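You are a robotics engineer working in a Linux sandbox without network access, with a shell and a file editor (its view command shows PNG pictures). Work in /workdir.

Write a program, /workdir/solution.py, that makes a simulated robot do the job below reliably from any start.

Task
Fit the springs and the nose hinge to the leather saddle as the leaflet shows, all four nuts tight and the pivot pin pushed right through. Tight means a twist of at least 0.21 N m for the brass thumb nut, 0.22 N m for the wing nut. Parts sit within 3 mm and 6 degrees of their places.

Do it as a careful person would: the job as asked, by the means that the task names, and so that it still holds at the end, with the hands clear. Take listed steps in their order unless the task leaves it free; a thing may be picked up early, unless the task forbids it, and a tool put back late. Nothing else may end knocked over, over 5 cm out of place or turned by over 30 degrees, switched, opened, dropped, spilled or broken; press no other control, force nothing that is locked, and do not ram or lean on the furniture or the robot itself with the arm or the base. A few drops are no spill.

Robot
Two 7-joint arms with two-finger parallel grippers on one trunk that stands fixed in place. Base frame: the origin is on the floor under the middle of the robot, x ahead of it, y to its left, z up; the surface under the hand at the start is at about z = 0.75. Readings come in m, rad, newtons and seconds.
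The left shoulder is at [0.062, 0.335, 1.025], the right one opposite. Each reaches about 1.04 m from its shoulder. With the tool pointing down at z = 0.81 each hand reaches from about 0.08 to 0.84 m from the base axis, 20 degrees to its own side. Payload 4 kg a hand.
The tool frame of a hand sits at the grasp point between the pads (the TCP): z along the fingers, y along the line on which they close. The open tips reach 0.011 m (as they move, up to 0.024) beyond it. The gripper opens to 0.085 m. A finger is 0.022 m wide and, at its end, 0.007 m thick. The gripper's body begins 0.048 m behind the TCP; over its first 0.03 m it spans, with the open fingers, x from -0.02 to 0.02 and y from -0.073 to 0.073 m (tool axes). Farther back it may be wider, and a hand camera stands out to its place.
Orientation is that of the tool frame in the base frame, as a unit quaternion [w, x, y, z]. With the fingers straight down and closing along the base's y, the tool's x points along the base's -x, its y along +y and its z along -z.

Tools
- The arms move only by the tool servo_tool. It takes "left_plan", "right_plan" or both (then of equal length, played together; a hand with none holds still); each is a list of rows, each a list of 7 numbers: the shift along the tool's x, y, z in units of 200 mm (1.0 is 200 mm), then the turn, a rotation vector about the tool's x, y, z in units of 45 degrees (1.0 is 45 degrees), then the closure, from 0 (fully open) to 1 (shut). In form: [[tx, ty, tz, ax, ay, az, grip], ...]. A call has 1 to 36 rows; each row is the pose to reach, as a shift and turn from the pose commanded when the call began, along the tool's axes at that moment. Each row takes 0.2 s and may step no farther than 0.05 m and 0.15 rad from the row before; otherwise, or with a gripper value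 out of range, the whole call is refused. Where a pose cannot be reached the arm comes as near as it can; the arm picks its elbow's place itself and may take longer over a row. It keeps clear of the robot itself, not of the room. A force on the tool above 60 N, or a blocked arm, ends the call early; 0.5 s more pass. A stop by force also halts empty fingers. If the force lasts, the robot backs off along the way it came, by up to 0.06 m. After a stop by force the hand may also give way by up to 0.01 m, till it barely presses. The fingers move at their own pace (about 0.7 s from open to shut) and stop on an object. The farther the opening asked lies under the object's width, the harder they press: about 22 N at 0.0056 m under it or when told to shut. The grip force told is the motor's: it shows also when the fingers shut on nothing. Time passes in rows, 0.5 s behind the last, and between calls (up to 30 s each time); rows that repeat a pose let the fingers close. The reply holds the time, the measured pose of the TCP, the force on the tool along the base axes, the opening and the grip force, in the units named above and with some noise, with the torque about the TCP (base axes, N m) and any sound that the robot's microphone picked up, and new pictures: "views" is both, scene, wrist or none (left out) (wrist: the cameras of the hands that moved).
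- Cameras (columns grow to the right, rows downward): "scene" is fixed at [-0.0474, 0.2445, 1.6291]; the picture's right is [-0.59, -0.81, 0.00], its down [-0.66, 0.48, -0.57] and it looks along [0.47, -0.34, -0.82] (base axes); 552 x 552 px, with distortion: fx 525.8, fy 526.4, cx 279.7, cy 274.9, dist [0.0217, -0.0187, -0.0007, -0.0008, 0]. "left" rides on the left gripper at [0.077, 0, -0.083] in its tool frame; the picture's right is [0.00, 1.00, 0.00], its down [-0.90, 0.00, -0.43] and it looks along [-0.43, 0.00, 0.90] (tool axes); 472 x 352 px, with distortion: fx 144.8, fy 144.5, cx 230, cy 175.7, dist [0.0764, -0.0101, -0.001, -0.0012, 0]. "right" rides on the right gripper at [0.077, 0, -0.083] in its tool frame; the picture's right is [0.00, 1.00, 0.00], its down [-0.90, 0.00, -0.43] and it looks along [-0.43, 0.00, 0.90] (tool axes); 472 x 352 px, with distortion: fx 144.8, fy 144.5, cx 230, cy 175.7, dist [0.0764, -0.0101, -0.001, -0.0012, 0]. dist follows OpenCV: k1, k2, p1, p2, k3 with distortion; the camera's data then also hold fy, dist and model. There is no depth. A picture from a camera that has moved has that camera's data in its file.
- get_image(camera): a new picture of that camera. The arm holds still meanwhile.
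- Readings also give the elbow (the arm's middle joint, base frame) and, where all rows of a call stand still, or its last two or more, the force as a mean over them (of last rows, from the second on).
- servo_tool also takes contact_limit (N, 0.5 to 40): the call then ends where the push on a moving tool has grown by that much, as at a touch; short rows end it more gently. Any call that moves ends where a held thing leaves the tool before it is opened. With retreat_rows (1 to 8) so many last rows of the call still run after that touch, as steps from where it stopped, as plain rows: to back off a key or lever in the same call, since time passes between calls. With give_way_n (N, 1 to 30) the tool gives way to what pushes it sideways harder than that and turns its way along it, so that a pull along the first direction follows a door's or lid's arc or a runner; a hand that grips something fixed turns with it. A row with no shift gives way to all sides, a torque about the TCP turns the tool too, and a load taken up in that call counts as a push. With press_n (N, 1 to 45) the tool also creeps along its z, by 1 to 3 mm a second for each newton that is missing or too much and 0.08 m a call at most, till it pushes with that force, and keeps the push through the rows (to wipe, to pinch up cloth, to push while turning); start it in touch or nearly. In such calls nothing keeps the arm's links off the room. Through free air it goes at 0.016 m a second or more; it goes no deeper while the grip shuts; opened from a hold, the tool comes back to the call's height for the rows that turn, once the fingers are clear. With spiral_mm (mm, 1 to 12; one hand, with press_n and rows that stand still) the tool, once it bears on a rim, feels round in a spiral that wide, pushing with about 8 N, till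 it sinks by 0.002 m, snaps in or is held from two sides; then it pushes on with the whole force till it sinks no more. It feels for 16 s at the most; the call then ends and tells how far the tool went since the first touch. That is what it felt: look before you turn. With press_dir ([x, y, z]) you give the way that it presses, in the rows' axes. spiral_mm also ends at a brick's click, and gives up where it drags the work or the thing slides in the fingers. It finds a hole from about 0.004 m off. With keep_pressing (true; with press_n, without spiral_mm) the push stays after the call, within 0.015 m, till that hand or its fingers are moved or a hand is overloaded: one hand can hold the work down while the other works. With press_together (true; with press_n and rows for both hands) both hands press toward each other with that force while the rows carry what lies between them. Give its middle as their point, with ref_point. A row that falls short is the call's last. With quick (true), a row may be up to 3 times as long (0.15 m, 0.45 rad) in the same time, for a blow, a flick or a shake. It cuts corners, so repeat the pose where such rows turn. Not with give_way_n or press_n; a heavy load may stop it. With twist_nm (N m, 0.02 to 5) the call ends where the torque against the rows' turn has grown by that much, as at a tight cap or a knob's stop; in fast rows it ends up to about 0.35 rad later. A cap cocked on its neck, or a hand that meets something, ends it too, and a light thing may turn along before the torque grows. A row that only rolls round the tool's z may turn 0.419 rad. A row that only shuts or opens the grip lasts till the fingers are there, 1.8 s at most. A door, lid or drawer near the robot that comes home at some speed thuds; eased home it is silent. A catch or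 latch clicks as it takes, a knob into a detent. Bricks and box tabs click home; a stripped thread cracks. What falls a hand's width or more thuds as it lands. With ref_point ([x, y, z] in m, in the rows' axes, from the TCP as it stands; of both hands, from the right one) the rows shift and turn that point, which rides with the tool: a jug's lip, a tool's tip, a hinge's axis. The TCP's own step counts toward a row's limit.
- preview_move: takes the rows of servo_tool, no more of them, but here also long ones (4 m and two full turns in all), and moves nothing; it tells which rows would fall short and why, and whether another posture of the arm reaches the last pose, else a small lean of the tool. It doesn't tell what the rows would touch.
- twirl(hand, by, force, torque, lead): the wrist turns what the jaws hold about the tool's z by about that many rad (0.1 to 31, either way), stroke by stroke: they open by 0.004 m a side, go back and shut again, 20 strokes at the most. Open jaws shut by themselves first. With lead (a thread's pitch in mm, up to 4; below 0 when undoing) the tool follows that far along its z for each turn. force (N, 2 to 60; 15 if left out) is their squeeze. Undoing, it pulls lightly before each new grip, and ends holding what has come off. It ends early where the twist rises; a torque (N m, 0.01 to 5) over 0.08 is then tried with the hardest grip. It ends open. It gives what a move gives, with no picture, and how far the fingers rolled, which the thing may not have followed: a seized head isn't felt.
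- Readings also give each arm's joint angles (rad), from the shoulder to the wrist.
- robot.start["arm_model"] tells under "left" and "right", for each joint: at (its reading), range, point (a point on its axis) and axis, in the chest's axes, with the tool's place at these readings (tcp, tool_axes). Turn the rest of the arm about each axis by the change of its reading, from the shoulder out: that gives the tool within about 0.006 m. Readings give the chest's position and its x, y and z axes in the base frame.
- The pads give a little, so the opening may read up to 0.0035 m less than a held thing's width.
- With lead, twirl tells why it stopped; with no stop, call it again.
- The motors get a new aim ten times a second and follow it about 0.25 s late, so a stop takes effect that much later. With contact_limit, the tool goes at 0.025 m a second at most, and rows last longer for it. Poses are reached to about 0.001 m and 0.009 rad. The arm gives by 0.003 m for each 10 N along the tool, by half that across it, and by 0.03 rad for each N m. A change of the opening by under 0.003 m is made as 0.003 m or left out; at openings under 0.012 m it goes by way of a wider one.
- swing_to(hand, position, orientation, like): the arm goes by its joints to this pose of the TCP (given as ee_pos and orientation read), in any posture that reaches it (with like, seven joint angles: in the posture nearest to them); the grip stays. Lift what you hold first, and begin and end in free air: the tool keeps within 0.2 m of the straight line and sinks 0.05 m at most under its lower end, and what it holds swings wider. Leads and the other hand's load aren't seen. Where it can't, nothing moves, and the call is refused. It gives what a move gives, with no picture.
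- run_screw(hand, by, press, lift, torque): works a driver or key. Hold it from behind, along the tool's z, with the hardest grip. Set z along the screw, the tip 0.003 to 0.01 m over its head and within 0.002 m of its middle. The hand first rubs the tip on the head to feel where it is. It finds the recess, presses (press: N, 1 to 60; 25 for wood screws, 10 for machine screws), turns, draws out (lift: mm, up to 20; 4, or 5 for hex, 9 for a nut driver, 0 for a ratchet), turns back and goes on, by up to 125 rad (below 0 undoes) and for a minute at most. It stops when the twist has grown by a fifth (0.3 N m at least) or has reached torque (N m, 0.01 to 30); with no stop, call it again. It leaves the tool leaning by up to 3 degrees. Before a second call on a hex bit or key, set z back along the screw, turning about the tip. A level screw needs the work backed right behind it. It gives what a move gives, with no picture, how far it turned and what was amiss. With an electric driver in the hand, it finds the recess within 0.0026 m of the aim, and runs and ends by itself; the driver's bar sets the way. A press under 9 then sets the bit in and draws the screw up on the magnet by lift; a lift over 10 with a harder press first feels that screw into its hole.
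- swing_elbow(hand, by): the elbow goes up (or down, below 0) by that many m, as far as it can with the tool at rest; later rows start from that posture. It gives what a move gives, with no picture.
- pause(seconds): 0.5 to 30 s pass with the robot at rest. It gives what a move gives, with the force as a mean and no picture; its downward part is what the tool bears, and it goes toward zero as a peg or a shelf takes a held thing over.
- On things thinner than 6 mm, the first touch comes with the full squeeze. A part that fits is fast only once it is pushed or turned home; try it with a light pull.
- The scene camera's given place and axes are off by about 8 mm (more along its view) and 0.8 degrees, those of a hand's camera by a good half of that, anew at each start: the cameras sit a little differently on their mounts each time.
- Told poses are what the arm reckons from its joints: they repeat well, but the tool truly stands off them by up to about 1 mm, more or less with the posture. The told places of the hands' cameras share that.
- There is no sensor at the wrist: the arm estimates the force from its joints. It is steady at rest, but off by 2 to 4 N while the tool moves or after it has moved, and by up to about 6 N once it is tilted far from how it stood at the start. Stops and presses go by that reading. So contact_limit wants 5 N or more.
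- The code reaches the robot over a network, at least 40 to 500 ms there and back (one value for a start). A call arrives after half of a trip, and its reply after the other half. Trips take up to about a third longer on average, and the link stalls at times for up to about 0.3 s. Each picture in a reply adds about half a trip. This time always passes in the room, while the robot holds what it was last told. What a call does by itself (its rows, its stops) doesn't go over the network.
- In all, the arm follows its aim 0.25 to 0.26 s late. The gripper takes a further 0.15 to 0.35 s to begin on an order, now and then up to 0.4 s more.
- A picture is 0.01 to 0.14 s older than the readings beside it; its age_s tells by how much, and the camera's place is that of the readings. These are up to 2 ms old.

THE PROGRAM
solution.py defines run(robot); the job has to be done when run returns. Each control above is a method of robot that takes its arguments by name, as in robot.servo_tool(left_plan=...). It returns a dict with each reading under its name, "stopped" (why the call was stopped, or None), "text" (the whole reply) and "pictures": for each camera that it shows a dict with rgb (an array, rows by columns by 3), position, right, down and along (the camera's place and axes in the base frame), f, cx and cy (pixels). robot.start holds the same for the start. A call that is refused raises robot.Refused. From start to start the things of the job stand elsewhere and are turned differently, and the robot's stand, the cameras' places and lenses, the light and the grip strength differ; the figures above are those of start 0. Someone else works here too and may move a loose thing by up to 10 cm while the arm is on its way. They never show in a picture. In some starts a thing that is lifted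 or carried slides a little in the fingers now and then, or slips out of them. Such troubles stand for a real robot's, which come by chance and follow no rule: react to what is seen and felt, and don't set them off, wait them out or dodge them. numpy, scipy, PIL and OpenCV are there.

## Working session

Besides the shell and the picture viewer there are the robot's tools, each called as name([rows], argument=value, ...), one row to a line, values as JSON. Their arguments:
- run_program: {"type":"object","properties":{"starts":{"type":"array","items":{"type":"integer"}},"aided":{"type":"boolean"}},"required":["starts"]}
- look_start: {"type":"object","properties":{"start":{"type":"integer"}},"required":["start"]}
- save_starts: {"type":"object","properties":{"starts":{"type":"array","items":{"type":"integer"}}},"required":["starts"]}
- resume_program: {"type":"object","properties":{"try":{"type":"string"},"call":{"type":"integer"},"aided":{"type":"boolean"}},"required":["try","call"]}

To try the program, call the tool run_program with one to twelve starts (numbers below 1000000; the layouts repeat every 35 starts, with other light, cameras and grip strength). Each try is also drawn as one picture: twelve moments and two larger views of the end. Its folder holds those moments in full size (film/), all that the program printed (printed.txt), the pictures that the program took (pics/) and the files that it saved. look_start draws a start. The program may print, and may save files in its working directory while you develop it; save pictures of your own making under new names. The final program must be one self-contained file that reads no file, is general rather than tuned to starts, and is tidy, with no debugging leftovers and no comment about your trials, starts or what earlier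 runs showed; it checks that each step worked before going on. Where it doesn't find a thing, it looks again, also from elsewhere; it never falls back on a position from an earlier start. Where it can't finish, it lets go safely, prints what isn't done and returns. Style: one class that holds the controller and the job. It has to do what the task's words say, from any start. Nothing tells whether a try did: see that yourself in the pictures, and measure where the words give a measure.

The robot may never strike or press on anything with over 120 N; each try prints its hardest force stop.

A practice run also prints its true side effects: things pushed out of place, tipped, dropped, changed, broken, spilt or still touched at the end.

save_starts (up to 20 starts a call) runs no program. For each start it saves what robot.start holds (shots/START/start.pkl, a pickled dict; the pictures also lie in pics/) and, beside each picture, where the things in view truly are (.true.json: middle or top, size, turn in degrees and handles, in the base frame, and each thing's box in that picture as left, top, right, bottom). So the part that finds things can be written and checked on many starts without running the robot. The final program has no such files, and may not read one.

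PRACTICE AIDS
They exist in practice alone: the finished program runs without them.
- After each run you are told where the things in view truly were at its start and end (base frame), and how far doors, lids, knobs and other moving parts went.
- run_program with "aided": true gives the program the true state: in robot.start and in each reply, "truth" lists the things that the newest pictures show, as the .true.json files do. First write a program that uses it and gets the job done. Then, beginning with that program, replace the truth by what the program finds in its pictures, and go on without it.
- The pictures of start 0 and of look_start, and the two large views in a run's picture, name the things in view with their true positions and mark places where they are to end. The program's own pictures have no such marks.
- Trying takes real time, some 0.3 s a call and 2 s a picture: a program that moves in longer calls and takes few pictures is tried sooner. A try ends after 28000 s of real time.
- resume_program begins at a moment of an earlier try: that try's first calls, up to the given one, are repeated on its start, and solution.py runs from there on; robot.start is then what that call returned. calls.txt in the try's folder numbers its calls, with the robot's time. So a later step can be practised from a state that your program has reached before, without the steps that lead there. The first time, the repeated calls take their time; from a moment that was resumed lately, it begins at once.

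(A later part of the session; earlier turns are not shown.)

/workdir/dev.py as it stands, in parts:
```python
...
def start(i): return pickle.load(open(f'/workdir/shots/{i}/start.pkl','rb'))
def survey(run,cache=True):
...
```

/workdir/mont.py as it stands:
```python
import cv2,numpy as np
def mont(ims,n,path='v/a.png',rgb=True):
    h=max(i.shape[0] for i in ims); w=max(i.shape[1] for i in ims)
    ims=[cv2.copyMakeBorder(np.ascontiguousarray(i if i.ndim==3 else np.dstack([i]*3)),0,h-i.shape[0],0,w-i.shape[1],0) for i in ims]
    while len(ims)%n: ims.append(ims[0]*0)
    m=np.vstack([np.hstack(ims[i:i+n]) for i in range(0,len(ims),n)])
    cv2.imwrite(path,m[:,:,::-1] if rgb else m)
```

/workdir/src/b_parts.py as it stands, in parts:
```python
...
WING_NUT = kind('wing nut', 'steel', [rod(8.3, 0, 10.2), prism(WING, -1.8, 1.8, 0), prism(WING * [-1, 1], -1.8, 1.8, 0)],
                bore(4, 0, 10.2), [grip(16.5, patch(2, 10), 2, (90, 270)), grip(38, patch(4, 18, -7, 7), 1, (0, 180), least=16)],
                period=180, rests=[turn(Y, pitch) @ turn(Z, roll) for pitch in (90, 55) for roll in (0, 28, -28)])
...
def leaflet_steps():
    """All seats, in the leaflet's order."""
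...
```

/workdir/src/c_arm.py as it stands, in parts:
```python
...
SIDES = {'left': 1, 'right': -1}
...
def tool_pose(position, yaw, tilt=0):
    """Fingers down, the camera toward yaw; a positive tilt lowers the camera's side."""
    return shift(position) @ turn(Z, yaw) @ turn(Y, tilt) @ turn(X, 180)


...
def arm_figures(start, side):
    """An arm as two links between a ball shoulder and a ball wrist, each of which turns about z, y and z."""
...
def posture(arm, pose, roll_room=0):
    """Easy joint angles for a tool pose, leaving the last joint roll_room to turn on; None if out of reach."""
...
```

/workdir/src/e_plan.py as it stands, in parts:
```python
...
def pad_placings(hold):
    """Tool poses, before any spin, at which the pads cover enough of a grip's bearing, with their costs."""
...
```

```bash
cd /workdir && cat src/d_vision.py
```

```text
# ---------------------------------------------------------------- pictures

def colour_classes(rgb, grey):
    """For each of the COLOURS, whether a pixel may show it; glare may be any bright stuff."""
    balanced = np.log(rgb / grey + 6)
    red, yellow = balanced[..., 0] - balanced[..., 1], balanced[..., 1] - balanced[..., 2]
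    glaring = rgb[..., :2].min(-1) > 235
    neutral = (red > -0.08) & (red < 0.12) & (yellow < 0.13)
    classes = {'iron': neutral & ~glaring | (rgb.max(-1) < 40), 'steel': neutral & (rgb[..., 1] > 70) | (rgb.min(-1) > 225),
               'leather': (red > 0.25) & (yellow > 0.15) & (yellow < 1.4 * red), 'red': (red > 0.3) & (red > 1.7 * yellow),
               'brass': (red > -0.06) & (yellow > 0.12 + 2.3 * red) | glaring, 'wood': (red > -0.04) & (yellow > 0.1) | glaring}
    return np.float32(np.stack([classes[colour] for colour in COLOURS], -1))


def told_view(picture, grey=np.ones(3)):
    """A picture with its camera's data; free is how far its rays go before they meet a known thing."""
    pose = shift(picture['position'])
    pose[:3, :3] = Rotation.from_matrix(np.c_[picture['right'], picture['down'], picture['along']]).as_matrix()
    lens = np.array([[picture['f'], 0, picture['cx']], [0, picture['fy'], picture['cy']], [0, 0, 1]])
    rows, columns = picture['rgb'].shape[:2]
    view = Record(pose=pose, told=pose, lens=lens, distortion=np.array(picture['dist'], float), rgb=picture['rgb'],
                  smooth=cv2.GaussianBlur(np.float32(picture['rgb']), (0, 0), 0.5))
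    pixels = np.dstack(np.meshgrid(np.arange(0.5, columns, 2), np.arange(0.5, rows, 2)))
    view.rays = (sight_lines(view, pixels) @ pose[:3, :3]).reshape(*pixels.shape[:2], 3)
    view.free = np.full(pixels.shape[:2], 9.0)
    view.classes = colour_classes(view.smooth, grey)
    return view


def without(view, shape, pose):
    """The view in which a shape of convex pieces hides what is behind it and no longer passes for metal."""
    camera = inverse(pose) @ view.pose
    eye, rays, free = camera[:3, 3], view.rays @ camera[:3, :3].T, view.free.copy()
    for piece, faces in zip(shape.pieces, shape.planes):
        toward = unit(piece.mean(0) - eye)
        spread = (unit(piece - eye) @ toward).min()
        near = rays @ toward > (spread if spread > 0 else -1)
        free[near] = np.minimum(free[near], first_hit(faces, eye, rays[near]))
    classes = view.classes.copy()
    classes[cv2.resize(np.float32(free < view.free), classes.shape[1::-1]) > 0, :2] = 0
    return Record(**{**vars(view), 'free': free, 'classes': classes})


def masking(view, things):
    for thing in things:
        view = without(view, thing.kind.body, thing.pose)
    return view


def without_hand(view, tool, opening):
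    view = without(view, hand_at(opening).in_view, tool)
    view.free = cv2.erode(view.free, cv2.getStructuringElement(cv2.MORPH_CROSS, (3, 3)))
    return view


def is_shown(view, points, pixels):
    cells = np.clip(pixels / 2 + 0.25, 0, np.array(view.free.shape[::-1]) - 1).astype(int)
    distances = np.linalg.norm(points - view.pose[:3, 3], axis=-1)
    return in_picture(view, pixels) & (distances < view.free[cells[..., 1], cells[..., 0]] + 4 * MM)


def colours_at(view, points, method=cv2.INTER_LINEAR):
    """The colours at a two-dimensional array of points, and which of these the picture shows."""
    pixels = project(view, points)
    return sample(view.smooth, pixels, method), is_shown(view, points, pixels)


def level_grid(x0, x1, y0, y1, z, cell):
    x, y = np.meshgrid(np.arange(x0, x1, cell), np.arange(y0, y1, cell))
    return np.dstack([x, y, np.full(x.shape, z)])


# ---------------------------------------------------------------- the saddle

def rough_saddle(views):
    """The saddle's pose from its brown rim round a grey plate, and how well that matches."""
    cell, half = 3 * MM, 80
    grid = level_grid(0.1, 1.1, -0.7, 0.7, TABLE + PLATE_TOP, cell)
    ridges, counts = 0, 0
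    for view in views:
        colour, shown = colours_at(view, grid)
        redness = np.log((colour[..., 0] + 8) / (colour[..., 1] + 8))
        ridges += np.minimum(cv2.morphologyEx(redness, cv2.MORPH_TOPHAT, np.ones((13, 13))), 0.4) / 0.4 * shown
        counts += shown
    ridges = np.float32(ridges / np.maximum(counts, 1))
    matches = []
    for yaw in range(-45, 46, 2):
        outline = [np.int32((apply(turn(Z, yaw), RIVETS)[:, :2] / cell + half) * 8)]
        rim = cv2.polylines(np.zeros((2 * half + 1,) * 2, np.float32), outline, True, 1, 1, shift=3)
        inside = cv2.fillPoly(rim * 0, outline, 1, shift=3)
        band = cv2.erode(inside, np.ones((5, 5))) - cv2.erode(inside, np.ones((11, 11)))
        _, score, _, (column, row) = cv2.minMaxLoc(cv2.filter2D(ridges, -1, rim / rim.sum() - band / band.sum()))
        matches.append((shift(*grid[row, column, :2], TABLE) @ turn(Z, yaw), score))
    return max(matches, key=lambda match: match[1])


def rivets_seen(view, saddle, scales=(1,)):
    """The brass rivets that a picture shows near a guess of the saddle's pose: their places on it and their pixels."""
    grid = level_grid(-0.245, 0.105, -0.16, 0.16, RIVETS[0, 2], 0.5 * MM)
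    colour, shown = colours_at(view, apply(saddle, grid), cv2.INTER_CUBIC)
    yellow = 1.3 * colour[..., 1] - colour[..., 2]
    blobs = cv2.GaussianBlur(yellow, (0, 0), 3) - cv2.GaussianBlur(yellow, (0, 0), 5)
    peaks = ((blobs == cv2.dilate(blobs, np.ones((17, 17)))) & (blobs > 3) & shown
             & (colour[..., 0] > 1.15 * colour[..., 2]) & (colour[..., 0] > colour[..., 1]))
    spots, pixels = grid[peaks][:, :2], project(view, apply(saddle, grid[peaks]))
    best = 0, None
    for yaw, scale in itertools.product(range(-8, 9), scales):
        places = apply(turn(Z, yaw), RIVETS)[:, :2] * scale
        offsets = (spots[:, None] - places).reshape(-1, 2)
        offsets = offsets[np.linalg.norm(offsets, axis=1) < 0.03]
        if len(offsets):
            votes = np.exp(-0.5 * ((offsets[:, None] - offsets) ** 2).sum(2) / (1.5 * MM) ** 2).sum(1)
            if votes.max() > best[0]:
                best = votes.max(), places + offsets[votes.argmax()]
    if best[0] < 4:
        return RIVETS[:0], pixels[:0]
    distances, nearest = cKDTree(spots).query(best[1])
    return RIVETS[distances < 3 * MM], pixels[nearest[distances < 3 * MM]]


def slid(pose, step):
    """A pose moved on the table by x and y (mm) and a turn."""
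    return pose @ nudge([step[0], step[1], 0, 0, 0, step[2]])


def softened(errors):
    """Residuals whose squares grow only slowly for outliers."""
    return np.sign(errors) * np.sqrt(4 * np.log1p(errors ** 2 / 4))


def calibrate(views, saddle):
    """The camera's true place on its mount and the saddle's pose, from views taken with one hand."""
    sightings = [(view, *rivets_seen(view, saddle, np.arange(0.94, 1.061, 0.015))) for view in views]
    sightings = [sighting for sighting in sightings if len(sighting[1]) >= 10]
    if len(sightings) < 2:
        return None

    def residuals(x, noise):
        errors = []
        for (view, places, pixels), play in zip(sightings, x[9:].reshape(-1, 6)):
            view.pose = view.told @ nudge(x[:6] + play)
            errors.append((project(view, apply(slid(saddle, x[6:9]), places)) - pixels).ravel() / noise)
        return np.r_[softened(np.concatenate(errors)), x[:6] / [4, 4, 8, 0.5, 0.5, 0.5],
                     (x[9:].reshape(-1, 6) / [0.5, 0.5, 0.5, 0.05, 0.05, 0.05]).ravel()]

    x = np.zeros(9 + 6 * len(sightings))
    for noise in (2, 0.2):
        x = least_squares(residuals, x, args=(noise,)).x
    return nudge(x[:6]), slid(saddle, x[6:9])


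def colour_cast(views, saddle):
    """How a camera renders the grey of the saddle's plate."""
    points = apply(saddle, level_grid(-0.06, 0.04, -0.04, 0.04, PLATE_TOP, 4 * MM))
    grey = np.median(np.vstack([colour[shown] for colour, shown in (colours_at(view, points) for view in views)]), 0)
    return grey / grey.mean()


def refine_saddle(view, saddle):
    """The saddle's pose as one calibrated picture shows it, or None if too few rivets agree."""
    places, pixels = rivets_seen(view, saddle)
    if len(places) < 6:
        return None

    def errors(x):
        return (project(view, apply(raised(slid(saddle, x), x[3] * MM), places)) - pixels).ravel()

    x = np.zeros(4)
    for noise in (10, 1, 0.2):
        x = least_squares(lambda x: np.r_[softened(errors(x) / noise), x[3] / 0.3], x).x
    return slid(saddle, x) if (np.abs(errors(x)).reshape(-1, 2).max(1) < 0.8).sum() >= 6 else None


# ---------------------------------------------------------------- fitting models to pictures

def inner_points(part_kind, count):
    skin = part_kind.body.skin
    return skin[np.linspace(0, len(skin) - 1, count).astype(int)] * 0.9 + part_kind.middle * 0.1


def colour_share(part_kind, pose, views):
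    """How much of what the pictures show in a part's place has the part's colour."""
    points = apply(pose, inner_points(part_kind, 100))[None]
    matches = np.concatenate([sample(view.classes, pixels)[is_shown(view, points, pixels), part_kind.colour]
                              for view in views for pixels in [project(view, points)]])
    return matches.sum() / (len(matches) + 1)


def edges_near(view, pixels, normals, reach):
    """How far along each normal the picture has an edge, and how clear that edge is (0 to 1)."""
    steps = np.arange(-reach - 1, reach + 1.01, 0.5)
    across = pixels[:, None] + normals[:, None] * steps[:, None]
    along = normals[:, None, ::-1] * [0.5, -0.5]
    ahead, behind = (sample(view.smooth, across + side * along, cv2.INTER_CUBIC) for side in (1, -1))
    profile = (ahead + behind) / 2
    rise = np.linalg.norm(profile[:, 2:] - profile[:, :-2], axis=2)
    peak = (rise[:, 1:-1] >= rise[:, :-2]) & (rise[:, 1:-1] > rise[:, 2:])
    clarity = peak * rise[:, 1:-1] ** 2 / (rise[:, 1:-1] ** 2 + 3 * ((ahead - behind)[:, 2:-2] ** 2).sum(2) + 100)
    best = (clarity * rise[:, 1:-1] ** 0.3 * np.exp(-1.4 * (steps[2:-2] / reach) ** 2)).argmax(1)
    each = np.arange(len(best))
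    before, at, after = (rise[each, best + k] for k in range(3))
    offsets = steps[best + 2] + np.clip(0.25 * (before - after) / np.minimum(before - 2 * at + after, -1e-6), -0.25, 0.25)
    return offsets, clarity[each, best]


def edge_offsets(part_kind, pose, view, index, reach):
    """Per edge sample: its miss in pixels, the edge's clarity, its length, and how the miss changes with the pose."""
    points = apply(pose, part_kind.body.points[index])
    probes = project(view, points[:, None] + np.vstack([0 * X, X, Y, Z]) * 0.1 * MM)
    shown = is_shown(view, points, probes[:, 0])
    slopes = (probes[:, 1:] - probes[:, :1]) * 10
    runs = np.einsum('nk,nkj->nj', part_kind.body.runs[index] @ pose[:3, :3].T / MM, slopes)
    normals = unit(runs)[:, ::-1] * [1, -1]
    pull = np.einsum('nkj,nj->nk', slopes, normals)
    levers = np.radians(points - apply(pose, part_kind.middle)) / MM
    misses, clarity = edges_near(view, probes[:, 0], normals, reach)
    lengths = np.linalg.norm(runs, axis=1) * (0.8 * shown + 0.2 * in_picture(view, probes[:, 0]))
    return np.c_[misses, clarity * shown, lengths, np.linalg.norm(levers[:, :2], axis=1), pull, np.cross(levers, pull)]


def fit(part_kind, pose, views, slack, reaches=(3, 2.5, 2, 1.5, 1.5), axes=np.eye(3)):
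    """A part, moved from a guessed pose until its edges lie on those of the pictures.

    Slack is how far it is expected to shift (mm) along the axes and to turn about them.
    Its support, from 0 to 1, is the share of its edges, of all directions, that the pictures bear out.
    """
    moved = np.zeros(6)
    spread = np.kron(np.eye(2), axes) / slack
    stiffness = spread @ spread.T
    for count, reach in enumerate([*reaches, 1.5]):
        if count % 3 == 0:
            seen = [visible_edges(part_kind.body, apply(inverse(pose), view.pose[:3, 3])) for view in views]
        found = np.vstack([edge_offsets(part_kind, pose, view, index, reach) for view, index in zip(views, seen)])
        (misses, clarity, lengths, levers), rates = found[:, :4].T, found[:, 4:]
        if count < len(reaches):
            weighted = rates.T * clarity * np.minimum(lengths / 2, 1) / ((0.25 * reach) ** 2 + misses ** 2)
            step = np.linalg.solve(weighted @ rates + stiffness, weighted @ misses - stiffness @ moved)
            moved += step
            middle = apply(pose, part_kind.middle)
            pose = shift(middle) @ nudge(step) @ shift(-middle) @ pose
    ways = np.radians(np.arange(0, 180, 30))
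    shares = np.c_[unit(rates[:, :2]) @ [np.cos(ways), np.sin(ways)], levers / levers.max()] ** 4 * lengths[:, None]
    supports = (clarity * np.exp(-2 * misses ** 2)) @ shares / (shares.sum(0) + 5)
    support = np.sqrt(supports.min() * supports.mean())
    return Record(kind=part_kind, pose=pose, support=support,
                  score=support * min(1, 0.4 + (0.7 if part_kind in (BLOCK, WASHER) else 1.5) * colour_share(part_kind, pose, views)))


def middle_of(part):
    return apply(part.pose, part.kind.middle)


def foot_of(part):
    return apply(part.pose, part.kind.corners)[:, 2].min()


# ---------------------------------------------------------------- searching the table

LAYER = 4.5 * MM


def edge_volume(views, bounds, layers, level=TABLE, cell=2 * MM):
    """How well the pictures agree on a level edge, for eight directions, in layers over a surface."""
    grid = level_grid(*bounds, level, cell)
    fields, tints = [], []
    for layer in range(layers):
        field, tint, weights = 0, 0, 0.02
        for view in views:
            points = grid + layer * LAYER * Z
            pixels = project(view, points)
            flat, shown = sample(view.smooth, pixels), is_shown(view, points, pixels)
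            slope = cv2.Sobel(flat, -1, 1, 0, scale=1 / 8) + 1j * cv2.Sobel(flat, -1, 0, 1, scale=1 / 8)
            weight = np.float32(shown * unit(view.pose[:3, 3] - points)[..., 2] ** 6)
            field += weight * (slope ** 2).sum(2) / ((np.abs(slope) ** 2).sum(2) + 100)
            tint += weight[..., None] * sample(view.classes, pixels)
            weights += weight
        fields.append(field / weights)
        tints.append(np.int16(100 * tint / weights[..., None]))
    fields = np.array(fields)
    return Record(grid=grid, cell=cell, open=np.ones(grid.shape[:2], np.uint8), tints=np.array(tints),
                  votes=[np.int16(-100 * (fields * np.complex64(np.exp(-0.25j * np.pi * k))).real) for k in range(8)])


def guesses(part_kind, volume, count, variants=2):
    """The poses at which a part's edges, as seen from above, gather the most votes."""
    layers, rows, columns = volume.votes[0].shape
    pad = int(part_kind.radius / volume.cell) + 2
    votes = [np.pad(each, ((0, 0), (pad, pad), (pad, pad))) for each in [*volume.votes, volume.tints[..., part_kind.colour]]]
    poses, ceiling = [], (layers - 5.6) * LAYER
    for rest in part_kind.rests:
        rest = rest @ shift(-part_kind.middle)
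        rest = raised(rest, -apply(rest, part_kind.corners)[:, 2].min())
        index = visible_edges(part_kind.body, apply(inverse(rest), 0.5 * Z))
        points, runs = apply(rest, part_kind.body.points[index]), part_kind.body.runs[index] @ rest[:3, :3].T
        reached = np.cumsum(np.linalg.norm(runs[:, :2], axis=1) * (points[:, 2] < ceiling))
        chosen = np.searchsorted(reached, (np.arange(60) + 0.5) / 60 * reached[-1])
        inner = apply(rest, inner_points(part_kind, 24))
        points, runs = np.vstack([points[chosen], inner[inner[:, 2] < ceiling]]), runs[chosen]
        period = part_kind.period if abs(rest[2, 2]) > 0.999 else 360
        if part_kind.reversible and abs(rest[2, 2]) < 0.001:
            period = 180
        yaws = np.arange(0, period or 1, np.clip(np.degrees(4 * MM / part_kind.radius), 2, 15))
        peaks = []
        for yaw in yaws:
            cells = np.round(apply(turn(Z, yaw), points) / [volume.cell, volume.cell, LAYER]).astype(int) + [pad, pad, 0]
            total = np.zeros((6, rows, columns), np.int16)
            ways = np.round((heading(runs.T) + yaw) / 22.5).astype(int) % 8
            for (x, y, z), way in itertools.zip_longest(cells, ways, fillvalue=8):
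                total += votes[way][z:z + 6, y:y + rows, x:x + columns]
            top = total.max(0) * volume.open
            spots = np.argwhere((top == cv2.dilate(top, np.ones((5, 5)))) & (top > top.max() // 2))
            peaks += [(top[row, column], yaw, volume.grid[row, column] + total[:, row, column].argmax() * LAYER * Z)
                      for row, column in spots[np.argsort(-top[tuple(spots.T)])[:count]]]
        kept = []
        for _, yaw, place in sorted(peaks, key=lambda peak: -peak[0]):
            rivals = [other for other, there in kept if np.linalg.norm((place - there)[:2]) < 0.5 * part_kind.radius]
            if len(kept) < count and len(rivals) < variants and all(abs(wrap(yaw - other)) > 25 for other in rivals):
                kept.append((yaw, place))
        poses += [shift(place) @ turn(Z, yaw) @ rest for yaw, place in kept]
    return poses


def best_views(views, point, count=4):
    showing = [view for view in views if is_shown(view, point, project(view, point))]
    showing.sort(key=lambda view: np.linalg.norm(view.pose[:3, 3] - point))
    return [view for view in showing if view.side == showing[0].side][:count]


def candidates(part_kind, volume, views, count):
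    """Distinct places where the pictures may show a part, the likeliest first."""
    parts = []
    for pose in guesses(part_kind, volume, count):
        near = best_views(views, apply(pose, part_kind.middle)) or views
        if part_kind.grips:
            parts.append(fit(part_kind, pose, near, (4, 4, 4, 6, 6, 8)))
        else:
            parts.append(fit(part_kind, raised(pose, TABLE - pose[2, 3]), near, (9, 9, 1, 0.2, 0.2, 3), (9, 6, 4, 3, 2, 1.5)))
    return parts


def overlap(part, other):
    """Whether two parts would take up the same room."""
    if np.linalg.norm(middle_of(part) - middle_of(other)) > part.kind.radius + other.kind.radius:
        return False
    outlines = [cv2.convexHull(np.float32(apply(each.pose, each.kind.corners)[:, :2] / MM)) for each in (part, other)]
    return cv2.intersectConvexConvex(*outlines)[0] > 0.6 * min(cv2.contourArea(outline) for outline in outlines)


def choose(parts, wanted, taken=()):
    """The best supported of the candidate parts, one for each of the wanted kinds."""
    wanted, chosen = list(wanted), []
    for part in sorted(parts, key=lambda part: -part.score * (0.55 if part.kind is SPACER else 1)):
        if part.score > 0.2 and part.kind in wanted and not any(overlap(part, other) for other in [*taken, *chosen]):
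            wanted.remove(part.kind)
            chosen.append(part)
    return chosen


def close_off(volume, things, and_floor):
    """Takes out of the search the votes that known things, and the floor beside the table, account for."""
    grey = (cv2.blur(np.float32(volume.tints[0, ..., 0]), (5, 5)) > 50) & and_floor
    taken = cv2.dilate(cv2.erode(np.uint8(grey), np.ones((31, 31))), np.ones((41, 41)))
    borders = np.zeros_like(taken)
    for thing in things:
        for piece in thing.kind.body.pieces:
            outline = cv2.convexHull(np.int32((apply(thing.pose, piece) - volume.grid[0, 0])[:, :2] / volume.cell + 0.5))
            if thing.kind is BOARD:
                cv2.polylines(borders, [outline], True, 1)
            else:
                cv2.fillConvexPoly(taken, outline, 1)
    volume.open &= 1 - taken
    volume.tints[:, taken > 0] = 0
    for votes in volume.votes:
        votes[:, cv2.dilate(taken | borders, np.ones((5, 5))) > 0] //= 3


def search(views, bounds, wanted, known):
    """Finds one thing for each of the wanted kinds within bounds, large ones first."""
    found = []
    for stage in ((LEAFLET, BOARD), (BAR, HINGE, SPRING), (BLOCK, CUP, WASHER, PIN, THUMB_NUT, WING_NUT, SPACER)):
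        missing = [each for each in wanted if each in stage]
        if not missing:
            continue
        known_parts = [thing for thing in known + found if thing.kind is not BOARD]
        masked = [masking(view, known_parts) for view in views]
        volume = edge_volume(masked, bounds, 21 if SPRING in missing else 16)
        for count in (6, 20):
            close_off(volume, known + found, LEAFLET not in stage)
            parts = [part for each in stage if each in missing
                     for part in candidates(each, volume, masked, count + 4 * missing.count(each))]
            for part in choose(parts, missing, [thing for thing in known + found if thing.kind.grips]):
                missing.remove(part.kind)
                found.append(part)
    return found


def around(point, reach):
    return point[0] - reach, point[0] + reach, point[1] - reach, point[1] + reach


def surface_under(points, things, inset=0):
    """The height of the table, board or saddle plate under each point."""
    heights = np.full(len(points), TABLE)
    for thing in things:
        if thing.kind in (BOARD, SADDLE):
            local = apply(inverse(thing.pose), points) * [1, 1, 0]
            for piece, faces in zip(thing.kind.body.pieces[:3], thing.kind.body.planes):
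                walls = faces[np.abs(faces[:, 2]) < 0.5]
                heights[(local @ walls[:, :3].T + walls[:, 3]).max(1) < -inset] = TABLE + piece[:, 2].max()
    return heights


def hover_gap(part, things):
    corners = apply(part.pose, part.kind.corners)
    return (corners[:, 2] - surface_under(corners, [thing for thing in things
                                                    if thing.kind is BOARD or corners[:, 2].min() > TABLE + 0.03], 2 * MM)).min()


def unrolled(pose):
    """The pose spun about its own z so that its y lies level."""
    return pose @ turn(Z, np.degrees(np.arctan(pose[2, 1] / pose[2, 0])) if abs(pose[2, 0]) > 1e-6 else 0)


def levelled(part):
    """The part's pose with the axis that is nearest to upright made exactly so."""
    pose = part.pose if part.kind.period else unrolled(part.pose)
    axis = pose[:3, np.abs(pose[2, :3]).argmax()]
    axis = axis * np.sign(axis[2])
    return shift(middle_of(part)) @ turn(unit(np.cross(axis, Z)), angle_between(axis, Z)) @ shift(-middle_of(part)) @ pose


def pinpoint(part, views, others):
    """The exact pose of a part near its known place, from close views; a level rest is taken where it fits as well."""
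    def likelihood(each):
        gap = hover_gap(each, others)
        return (each.score * (0.7 if gap < -4 * MM else 0.88 if gap > 4 * MM else 1)
                * (1 if each.pose[2, 2] > 0.9 else 0.93 if each.pose[2, 2] > -0.7 else 0.8))

    middle = middle_of(part)
    level = TABLE + PLATE_TOP if foot_of(part) > TABLE + 0.035 else TABLE
    volume = edge_volume(views, around(middle, part.kind.radius + 0.025), 21, level, 1.5 * MM)
    volume.open[np.linalg.norm((volume.grid - middle)[..., :2], axis=2) > 0.025] = 0
    fits = [fit(part.kind, pose, views, (4, 4, 4, 10, 10, 10), (5, 4, 3, 2.5, 2, 1.5))
            for pose in [part.pose] + guesses(part.kind, volume, 4, 4)]
    fits = [fit(part.kind, each.pose, views, (3, 3, 3, 8, 8, 8)) for each in sorted(fits, key=likelihood)[-3:]]
    free = max(fits, key=likelihood)
    rest = Record(kind=part.kind, pose=levelled(free))
    gap = hover_gap(rest, others)
    grounded = abs(gap) < (7 if part.kind is SPRING else 3) * MM
    rest = fit(part.kind, raised(rest.pose, -gap * grounded), views, (3, 3, 0.001 if grounded else 3, 0.001, 0.001, 8))
    return rest if rest.score > (0.7 if part.kind is SPRING else 0.88) * free.score else free


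def find_rails(views, boards):
    """The rails and the cradle that one of the boards carries."""
    return max((fit(RAILS, board.pose @ turn(Z, yaw), best_views(views, middle_of(board)) or views, [0.3] * 6, (2,))
                for board in boards for yaw in (0, 180)), key=lambda rails: rails.support)
```

```bash
cd /workdir && cat dev.py t3.py survey0.py lib1.py last.sh show.sh
```

```text
import os; os.environ["OMP_NUM_THREADS"]=os.environ["OPENBLAS_NUM_THREADS"]="1"
import pickle,glob,sys,time,os
for f in sorted(glob.glob('/workdir/src/*.py')): exec(compile(open(f).read(),f,'exec'))
from mont import mont
np.set_printoptions(suppress=True,linewidth=200,precision=2)
def rawview(p):
    T=shift(p['position']); T[:3,:3]=Rotation.from_matrix(np.c_[p['right'],p['down'],p['along']]).as_matrix()
    return Record(pose=T,lens=np.array([[p['f'],0,p['cx']],[0,p['fy'],p['cy']],[0,0,1]]),distortion=np.array(p['dist'],float),rgb=p['rgb'])
def tcp(r,h):
    T=shift(r[h+'_ee_pos']); T[:3,:3]=Rotation.from_quat(r[h+'_orientation'],scalar_first=True).as_matrix(); return T
def start(i): return pickle.load(open(f'/workdir/shots/{i}/start.pkl','rb'))
def survey(run,cache=True):
    f=f'/workdir/runs/{run}/cal.pkl'
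    S=pickle.load(open(f'/workdir/runs/{run}/shots.pkl','rb')); vs=[]
    for s in S:
        v=without_hand(told_view(s),s['pose'],s['width']); v.side=s['hand']; v.tag=s['tag']; v.tool=s['pose']; vs.append(v)
    if cache and os.path.exists('/workdir/cache/'+run): cal=pickle.load(open('/workdir/cache/'+run,'rb'))
    else:
        T,_=rough_saddle(vs[:2],.75); cal={h:calibrate([v for v in vs if v.side==h and v.tag in (0,1,2)],T) for h in SIDES}
        os.makedirs('/workdir/cache',exist_ok=True); pickle.dump(cal,open('/workdir/cache/'+run,'wb'))
    for v in vs: v.pose=v.told@cal[v.side][0]
    for h in SIDES:
        g=colour_cast([v for v in vs if v.side==h and v.tag in(0,1,2)],cal[h][1])
        for v in vs:
            if v.side==h: v.classes=colour_classes(v.smooth,g)
    tr=[]
    for s in S:
        for t in s['truth'] or []:
            if not any(o['name']==t['name'] and np.linalg.norm(np.array(o['centre'])-t['centre'])<.005 for o in tr): tr.append(t)
    return vs[2:],cal,tr

TN={'leather washer':'thick leather washer','spacer':'hinge spacer','spring':'coil spring','cross bar':'spring cross bar','thumb nut':'brass thumb nut'}
def match(p,tr):
    L=[t for t in tr if t['name']==TN.get(p.kind.name,p.kind.name)]
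    if not L: return None
    return min(L,key=lambda t:np.linalg.norm(np.array(t['centre'])-middle_of(p)))
def draw(v,p,size=200,text=''):
    body,T=p.kind.body,p.pose
    idx=visible_edges(body,apply(inverse(T),v.pose[:3,3])); P=apply(T,body.points[idx]); px=project(v,P); P=P[in_picture(v,px,0)]; px=px[in_picture(v,px,0)]
    if not len(px): return np.zeros((size,size,3),np.uint8)
    c=(px.min(0)+px.max(0))/2; k=size/(np.ptp(px,axis=0).max()+14); M=np.array([[k,0,size/2-k*c[0]],[0,k,size/2-k*c[1]]])
    im=cv2.warpAffine(v.rgb,M,(size,size),flags=cv2.INTER_CUBIC)
    for q,ok in zip(px*k+M[:,2],is_shown(v,P,px)): cv2.circle(im,tuple(np.round(q*8).astype(int)),6,(0,120,255) if ok else (255,0,255),-1,cv2.LINE_AA,3)
    cv2.putText(im,text,(2,12),0,.42,(0,0,0),3); cv2.putText(im,text,(2,12),0,.42,(255,255,0)); return im
KINDS={k.name:k for k in list(globals().values()) if isinstance(k,Record) and hasattr(k,'grips')}
def parts_of(run): return [Record(kind=KINDS[n],pose=T,score=sc) for n,T,sc in pickle.load(open('/workdir/cache/'+run+'.parts','rb'))]
from dev import *
def one(run):
    vs,cal,tr=survey(run); s=start(int(run.split('start')[1])); out=[run[9:]]
    arms=[arm_figures(s,h) for h in SIDES]
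    for a in arms: a.saddle=cal[a.side][1]; a.view=[v for v in vs if v.side==a.side][0]
    things=parts_of(run); things.append(find_rails(vs,[t for t in things if t.kind is BOARD])); things.append(Record(kind=SADDLE,pose=cal['right'][1]))
    for t in things: t.loose=bool(t.kind.grips) or t.kind is LEAFLET
    for t in things:
        if t.kind.grips: t.pose=pinpoint(t,best_views(vs,middle_of(t)),things).pose
    outline=cv2.convexHull(np.float32(cloud_of(things)[1:,:2]))[:,0]; T0=time.time()
    for seat_ in leaflet_steps():
        part=[t for t in things if t.kind is seat_.kind and t.loose][0]; others=[t for t in things if t is not part]; log=''
        for it in range(3):
            t0=time.time(); P=[p for a in arms if (p:=plan_transfer(a,part,seat_goals(a,seat_),others,seat_))]; how=''
            if not P:
                able=[a for a in arms if posture(a,tool_pose((a.saddle@seat_.pose)[:3,3]+(seat_.length+.04)*Z,0)) is not None] or arms
                spots=free_spots(part.kind,others,outline,able,middle_of(part))
                for how,att in(('U',seat_.pose),('S',unrolled(part.pose))):
                    P=[p for a in arms if (p:=plan_transfer(a,part,resting_goals(part.kind,att,spots),others))]
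                    if P: break
            if not P: log+=' NONE'; break
            p=min(P,key=lambda p:p.cost); a,b=angle_between(p.pick[:3,2],-Z),angle_between((p.goal@p.grasp)[:3,2],-Z)
            if how or a>12 or b>12 or p.spare<.01 or time.time()-t0>8 or log: log+=f' {how}{p.arm.side[0]}{a:.0f}/{b:.0f}c{p.cost:.0f}t{time.time()-t0:.0f}'
            if not how: break
            part.pose=p.goal
        if log: out.append(part.kind.name.split()[-1 if 'nut' not in part.kind.name else 0]+log)
        part.pose=cal['right'][1]@seat_.pose; part.loose=False
    return ', '.join(out)+f' T{time.time()-T0:.0f}'
if __name__=='__main__':
    from multiprocessing import Pool
    for o in Pool(2).imap(one,[os.path.basename(d) for a in sys.argv[1:] for d in sorted(glob.glob('runs/'+a))],1): print(o,flush=True)
import pickle
SURVEY = [(-90, 20, -130), (-50, -10, -40), (-70, 50, 60), (-170, 210, 90), (30, 230, 90), (30, 430, 90), (-170, 430, 90)]
def run(robot):
    s=robot.start; vs=[]; shots=[]
    def tcp(r,h):
        T=shift(r[h+'_ee_pos']); T[:3,:3]=Rotation.from_quat(r[h+'_orientation'],scalar_first=True).as_matrix(); return T
    for h in SIDES:
        v=without_hand(told_view(s["pictures"][h]),tcp(s,h),0.085); vs.append(v); shots.append(dict(s['pictures'][h],hand=h,pose=tcp(s,h),width=.085,tag='start',truth=s.get('truth')))
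    S,_=rough_saddle(vs,.75); arms={h:arm_figures(s,h) for h in SIDES}
    def go(h,k):
        arm=arms[h]; x,y,yaw=SURVEY[k]; T=S@tool_pose([x*MM,y*MM*SIDES[h],.225],yaw*SIDES[h])@shift(-.077,0,0)
        for lean in (0,10,20):
            P=leaning_out(arm,T,lean)
            if posture(arm,P) is not None: break
        P=within_reach(arm,P)
        if P is None: print(h,k,'none'); return
        try: r=robot.swing_to(hand=h,position=P[:3,3].tolist(),orientation=Rotation.from_matrix(P[:3,:3]).as_quat(scalar_first=True).tolist(),like=np.radians(posture(arm,P)*arm.signs).tolist())
        except robot.Refused as e: print(h,k,e); return
        d=np.abs(np.degrees(r[h+'_joint angles'])*arm.signs-posture(arm,P)).max()
        if d>25 or r['stopped']: print(h,k,lean,(np.degrees(r[h+'_joint angles'])*arm.signs).round(),posture(arm,P).round(),r['stopped'])
        q=robot.get_image(camera=h); shots.append(dict(q['pictures'][h],hand=h,pose=tcp(r,h),width=.085,tag=k,truth=q.get('truth')))
    go('right',6)
    for k in range(7): go('left',k)
    for k in range(5,-1,-1): go('right',k)
    pickle.dump(shots,open('shots.pkl','wb'))
import pickle
np.set_printoptions(suppress=True,linewidth=200,precision=2)
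FLIP=turn(X,180)
SIDE={'left':1,'right':-1}
def tool(p,yaw,tilt=0,roll=0): return shift(p)@turn(Z,yaw)@turn(Y,tilt)@turn(X,roll)@FLIP
def posture(hand,T):
    s=SIDE[hand]; S=np.array([0.06,0.33*s,1.025]); W=T[:3,3]-0.3095*T[:3,2]; d=np.linalg.norm(W-S); a,b=0.4208,0.3143
    if not 0.26<d<0.725: return None
    u=(W-S)/d; up=unit(Z-u*u[2]); al=(a*a-b*b+d*d)/(2*d); best=None
    for sw in range(-30,76,15):
        E=S+u*al+np.sqrt(a*a-al*al)*apply(turn(u,-s*sw),up); U,F=unit(E-S),unit(W-E); h=unit(np.cross(U,F))
        q123=Rotation.from_matrix(np.c_[np.cross(h,U),h,U]).as_euler('ZYZ',degrees=True)
        if abs(q123[2])>90: q123=np.array([wrap(q123[0]+180),-q123[1],wrap(q123[2]+180)])
        q567=Rotation.from_matrix(np.c_[np.cross(h,F),h,F].T@T[:3,:3]*[-1,-1,1]).as_euler('ZYZ',degrees=True)
        q=np.r_[q123,angle_between(U,F),q567]*[-s,1,s,1,s,1,s]
        if abs(q[5])>110 or abs(q[6])>165 or abs(q[4])>165: continue
        c=abs(sw-10)+3*max(0,30-q[5])
        if best is None or c<best[0]: best=c,q
    return None if best is None else best[1]
class B:
    def __init__(s,robot):
        s.r=robot; s.last=robot.start; s.w={h:0.085 for h in SIDE}; s.cmd={h:s.pose(h) for h in SIDE}; s.shots=[]
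    def pose(s,h):
        T=shift(s.last[h+'_ee_pos']); T[:3,:3]=Rotation.from_quat(s.last[h+'_orientation'],scalar_first=True).as_matrix(); return T
    def log(s,h,tag):
        r=s.last; extra=[l for l in r['text'].split('\n') if not l.startswith(('left_','right_','chest','clock','left joints','right joints'))]
        P=s.pose(h); e=step_between(s.cmd[h],P)
        if not getattr(s,"quiet",0) or r["stopped"]: print(f"{r['clock']} {tag} p",P[:3,3]*1e3,'e',e.round(1),'F',r[h+'_contact_force'],'M',r[h+'_moment'],'w',round(r[h+'_grip_width']*1e3,1),r[h+'_gripper_force'],[x[:220].replace('the force on the tool changed by as much as was asked; the commanded pose now lies on the row\'s line, as far along as the tool got','TOUCH') for x in extra] or '')
        for c,p in (r.get('pictures') or {}).items():
            if c in SIDE: s.shots.append(dict(p,hand=c,tag=tag,pose=s.pose(c),width=r[c+'_grip_width'],truth=r.get('truth'))); pickle.dump(s.shots,open('shots.pkl','wb'))
    def rows(s,h,T,mm=45,deg=8):
        st=step_between(s.cmd[h],T); n=min(34,int(max(1,np.ceil(np.linalg.norm(st[:3])/mm),np.ceil(np.linalg.norm(st[3:])/deg))))
        return [[float(v) for v in st*i/n/[200,200,200,45,45,45]]+[float(np.clip(1-s.w[h]/0.085,0,1))] for i in range(1,n+1)]
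    def go(s,h,T=None,w=None,tag='go',hold=0,mm=45,deg=8,views='none',**kw):
        if T is None: T=s.cmd[h]
        if w is not None: s.w[h]=w
        rows=s.rows(h,T,mm,deg); rows+=rows[-1:]*hold
        s.last=s.r.servo_tool(**{h+'_plan':rows},views=views,**kw); s.cmd[h]=T; s.log(h,tag)
        if s.last['stopped'] or 'press_n' in kw: s.cmd[h]=s.pose(h)
        return s.last
    def swing(s,h,T):
        q=posture(h,T); s.last=s.r.swing_to(hand=h,position=T[:3,3].tolist(),orientation=Rotation.from_matrix(T[:3,:3]).as_quat(scalar_first=True).tolist(),like=np.radians(q).tolist())
        s.cmd[h]=T; s.log(h,'swing'); print('   q',q.round(),np.degrees(s.last[h+'_joint angles']).round())
    def pic(s,h,tag):
        r=s.r.get_image(camera=h); s.last={**s.last,**r}; s.log(h,tag)
    def truth(s,name,near=None):
        l=[t for t in s.last.get('truth') or [] if name in t['name']]
        if near is not None and l: l=[min(l,key=lambda t:np.linalg.norm(np.array(t['centre'])-near))]
        print('   TRUTH',[(t['name'],t['centre'],t['yaw'],t['tilt']) for t in l]); return l
def ext(w): return (24.4-55+np.sqrt(55**2-((w*1e3-12)/2)**2))*MM
SADDLE=shift(0.5546,-0.1711,0.75)@turn(Z,-0.41)
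BIAS={'left':shift(0.0003,0.0013,0),'right':shift(-0.00015,-0.0002,0)}
def up(T,d): return shift(0,0,d)@T
def held(x,z,w,yaw=0,tilt=0):
    "tool pose in the part frame with the middle of the tips at (x,0,z) mm"
    return tool([x*MM,0,z*MM],yaw,tilt)@shift(0,0,-ext(w*MM))
def pick(b,h,P,G,w,swing=True,lift=0.09):
    T=P@G; b.quiet=True
    if swing: b.swing(h,up(T,0.12))
    else: b.go(h,up(T,0.09))
    b.go(h,up(T,0.03),w=(w+14)*MM,hold=1); b.go(h,T,mm=10,hold=1); b.quiet=False; b.go(h,w=0,tag='grip',views='wrist'); b.quiet=True; b.go(h,up(T,lift)); b.quiet=False
def peck(b,h,T,top,depth,need=0.003,way=-Z):
    "T seated pose; top: travel from first touch to seated"
    hexa=[(0,0)]+[(r*np.cos(a),r*np.sin(a)) for r,n in((1,6),(2,12)) for a in np.arange(n)*2*np.pi/n]
    u=unit(np.cross(way,X+.01*Z)); v=np.cross(way,u)
    for dx,dy in hexa:
        P=shift((u*dx+v*dy)*MM)@T; b.quiet=True
        b.go(h,shift(-way*(top+0.003))@P,hold=1); b.quiet=False
        b.go(h,shift(-way*(top-depth))@P,contact_limit=5,mm=1,tag=f'peck {dx:.1f} {dy:.1f}')
        got=top-(T[:3,3]-b.pose(h)[:3,3])@way; print('     depth',round(got*1e3,1))
        if got>need: return True
def release(b,h,w,lift=0.08):
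    b.quiet=True; b.go(h,w=(w+10)*MM); b.go(h,up(b.cmd[h],lift),views='wrist',tag='released'); b.quiet=False
def odd(r): return [l for l in r['text'].split('\n') if not l.startswith(('left_','right_','chest','clock','left joints','right joints'))]
def screw(b,h,N,z,yaw,stroke,wide,zmin):
    "N(z,yaw) tool pose; gripping at start"
    o=1-wide/85; n=int(np.ceil(stroke/23.5)); b.quiet=True
    for k in range(30):
        rows=[[0,0,stroke/288/200*i/n,0,0,stroke/45*i/n,1] for i in range(1,n+1)]
        r=b.last=b.r.servo_tool(**{h+'_plan':rows},twist_nm=0.35); now=heading(b.pose(h)[:3,0]); d=(yaw-now+10)%360-10; z-=d/288
        print(r['clock'],round(z,2),round(d),r[h+'_ee_pos'],r[h+'_grip_width'],r[h+'_contact_force'],odd(r))
        if r['stopped'] or z<zmin: break
        e=step_between(N(z,yaw-stroke),b.pose(h))[:3]
        rows=[[0,0,0,0,0,0,o]]+[[0,0,0,0,0,-stroke/45*i/n,o] for i in range(1,n+1)]+[[0,0,0,0,0,-stroke/45,1]]
        b.last=b.r.servo_tool(**{h+'_plan':rows},views='wrist' if k<1 else 'none')
    b.cmd[h]=b.pose(h); M=[]
    for k in range(14):
        b.go(h,b.cmd[h]@turn(Z,4),hold=2); M.append(b.last[h+'_moment'][2])
        if M[-1]>0.55: break
    b.go(h,w=wide*MM,hold=2,views='wrist'); print(M,b.last[h+'_moment'][2]); b.quiet=False
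#!/bin/bash
d=$(ls -d runs/* | tail -1); echo $d; grep -v '^$' $d/printed.txt | tr -s ' '
#!/bin/bash
./last.sh | sed -e 's/M \[[^]]*, \([^],]*\)\]/Mz \1/' -e 's/ e \[[^]]*\]//' -e 's/stopped in row [0-9]* ([a-z]* hand): //' | grep -v '^ q \[' | cut -c1-${2:-260}
python3 - <<P
import pickle,glob
S=pickle.load(open(sorted(glob.glob('runs/*/shots.pkl'))[-1],'rb'))
from mont import *
mont([cv2.resize(s['rgb'][110:260,145:315],None,fx=2,fy=2,interpolation=cv2.INTER_CUBIC) for s in S[-${1:-10}:]],5)
P
```

View /workdir/start0/pics/000_scene.png

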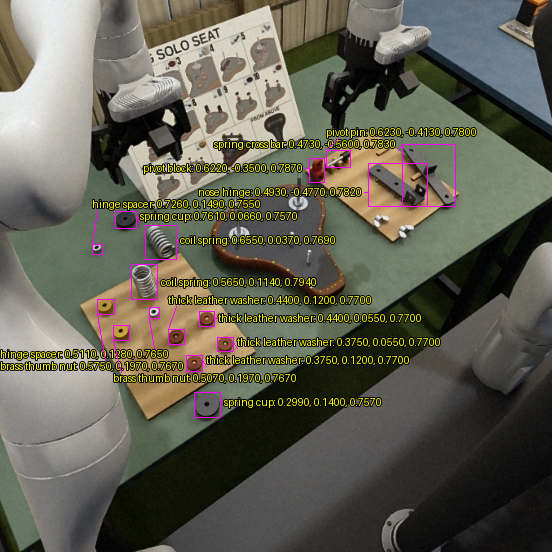

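```bash
cd /workdir && cat > /tmp/d1.py <<'E'
import sys; sys.path.insert(0,'/workdir')
from dev import *
run=sys.argv[1]
vs,cal,tr=survey(run); s=start(int(run.split('start')[1]))
arms=[arm_figures(s,h) for h in SIDES]
for a in arms: a.saddle=cal[a.side][1]; a.view=[v for v in vs if v.side==a.side][0]
print(arms[0].limits, cal['right'][1][:3,3])
for hold in WING_NUT.grips:
    L=list(pad_placings(hold)); print(len(L), sorted({round(np.degrees(np.arctan2(-p[0,2],-p[2,2]))) for p,c in L}))
    print([(p[:3,3]*1e3,round(c,1)) for p,c in L if p[2,2]<-.9999 and abs(p[0,3])<1e-4])
for st in leaflet_steps():
    if st.twist:
        for a in arms:
            print(st.name,a.side,[None if (q:=posture(a,tool_pose((a.saddle@st.pose)[:3,3]+.025*Z,y))) is None else int(q[6]) for y in range(0,360,30)])
E
python3 /tmp/d1.py 026_start0; python3 /tmp/d1.py 026_start22 | tail -8
```

```text
[175. 126. 175. 145. 175. 117. 175.] [ 0.55 -0.17  0.75]
139 [-90, -80, -70, -60, -50, -40, -30, -20, -10, 0, 10, 20, 30, 40, 50, 60, 70, 80, 90]
[(array([ 0.  ,  0.  , 29.35]), np.float64(8.7)), (array([ 0. ,  0. , 28.1]), np.float64(-0.5)), (array([ 0.  ,  0.  , 26.85]), np.float64(-8.9))]
658 [-120, -110, -100, -90, -80, -70, -60, -50, -40, -30, -20, -10, 0, 10, 20, 30, 40, 50, 60, 70, 80, 90, 100, 110, 120]
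[(array([-0.  ,  0.  , 32.84]), np.float64(10.9)), (array([-0.  ,  0.  , 31.59]), np.float64(5.1)), (array([-0.  ,  0.  , 30.34]), np.float64(-0.2)), (array([-0.  ,  0.  , 29.09]), np.float64(-5.1)), (array([-0.  ,  0.  , 27.84]), np.float64(-9.6)), (array([-0.  ,  0.  , 26.59]), np.float64(-13.7)), (array([-0.  ,  0.  , 25.34]), np.float64(-14.9)), (array([-0.  ,  0.  , 24.09]), np.float64(-15.6))]
wing nut on the rear nose stud left [-55, -85, -115, -145, -167, 154, 124, 94, 64, 34, 4, -25]
wing nut on the rear nose stud right [33, 3, -26, -56, -86, -116, -146, 164, 153, 123, 93, 63]
wing nut on the front nose stud left [-60, -90, -120, -150, -161, 149, 119, 89, 59, 29, 0, -30]
wing nut on the front nose stud right [38, 8, -21, -51, -81, -111, -141, 166, 158, 128, 98, 68]
thumb nut on the right long stud left [None, None, None, None, None, None, None, None, None, None, None, None]
thumb nut on the right long stud right [18, -11, -41, -71, -101, -131, -161, 155, 138, 108, 78, 48]
thumb nut on the left long stud left [-44, -74, -104, -134, -164, 165, 135, 105, 75, 45, 15, -14]
thumb nut on the left long stud right [32, 2, -27, -57, -87, -117, -147, -166, 152, 122, 92, 62]
wing nut on the rear nose stud left [None, None, None, None, None, None, None, None, None, None, None, None]
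wing nut on the rear nose stud right [23, -6, -36, -66, -96, -126, -156, 162, 143, 113, 83, 53]
wing nut on the front nose stud left [None, None, None, None, None, None, None, None, None, None, None, None]
wing nut on the front nose stud right [26, -3, -33, -63, -93, -123, -153, 162, 146, 116, 86, 56]
thumb nut on the right long stud left [None, None, None, None, None, None, None, None, None, None, None, None]
thumb nut on the right long stud right [11, -18, -48, -78, -108, -138, -161, 161, 131, 101, 71, 41]
thumb nut on the left long stud left [None, None, None, None, None, None, None, None, None, None, None, None]
thumb nut on the left long stud right [22, -7, -37, -67, -97, -127, -157, 164, 142, 112, 82, 52]
```

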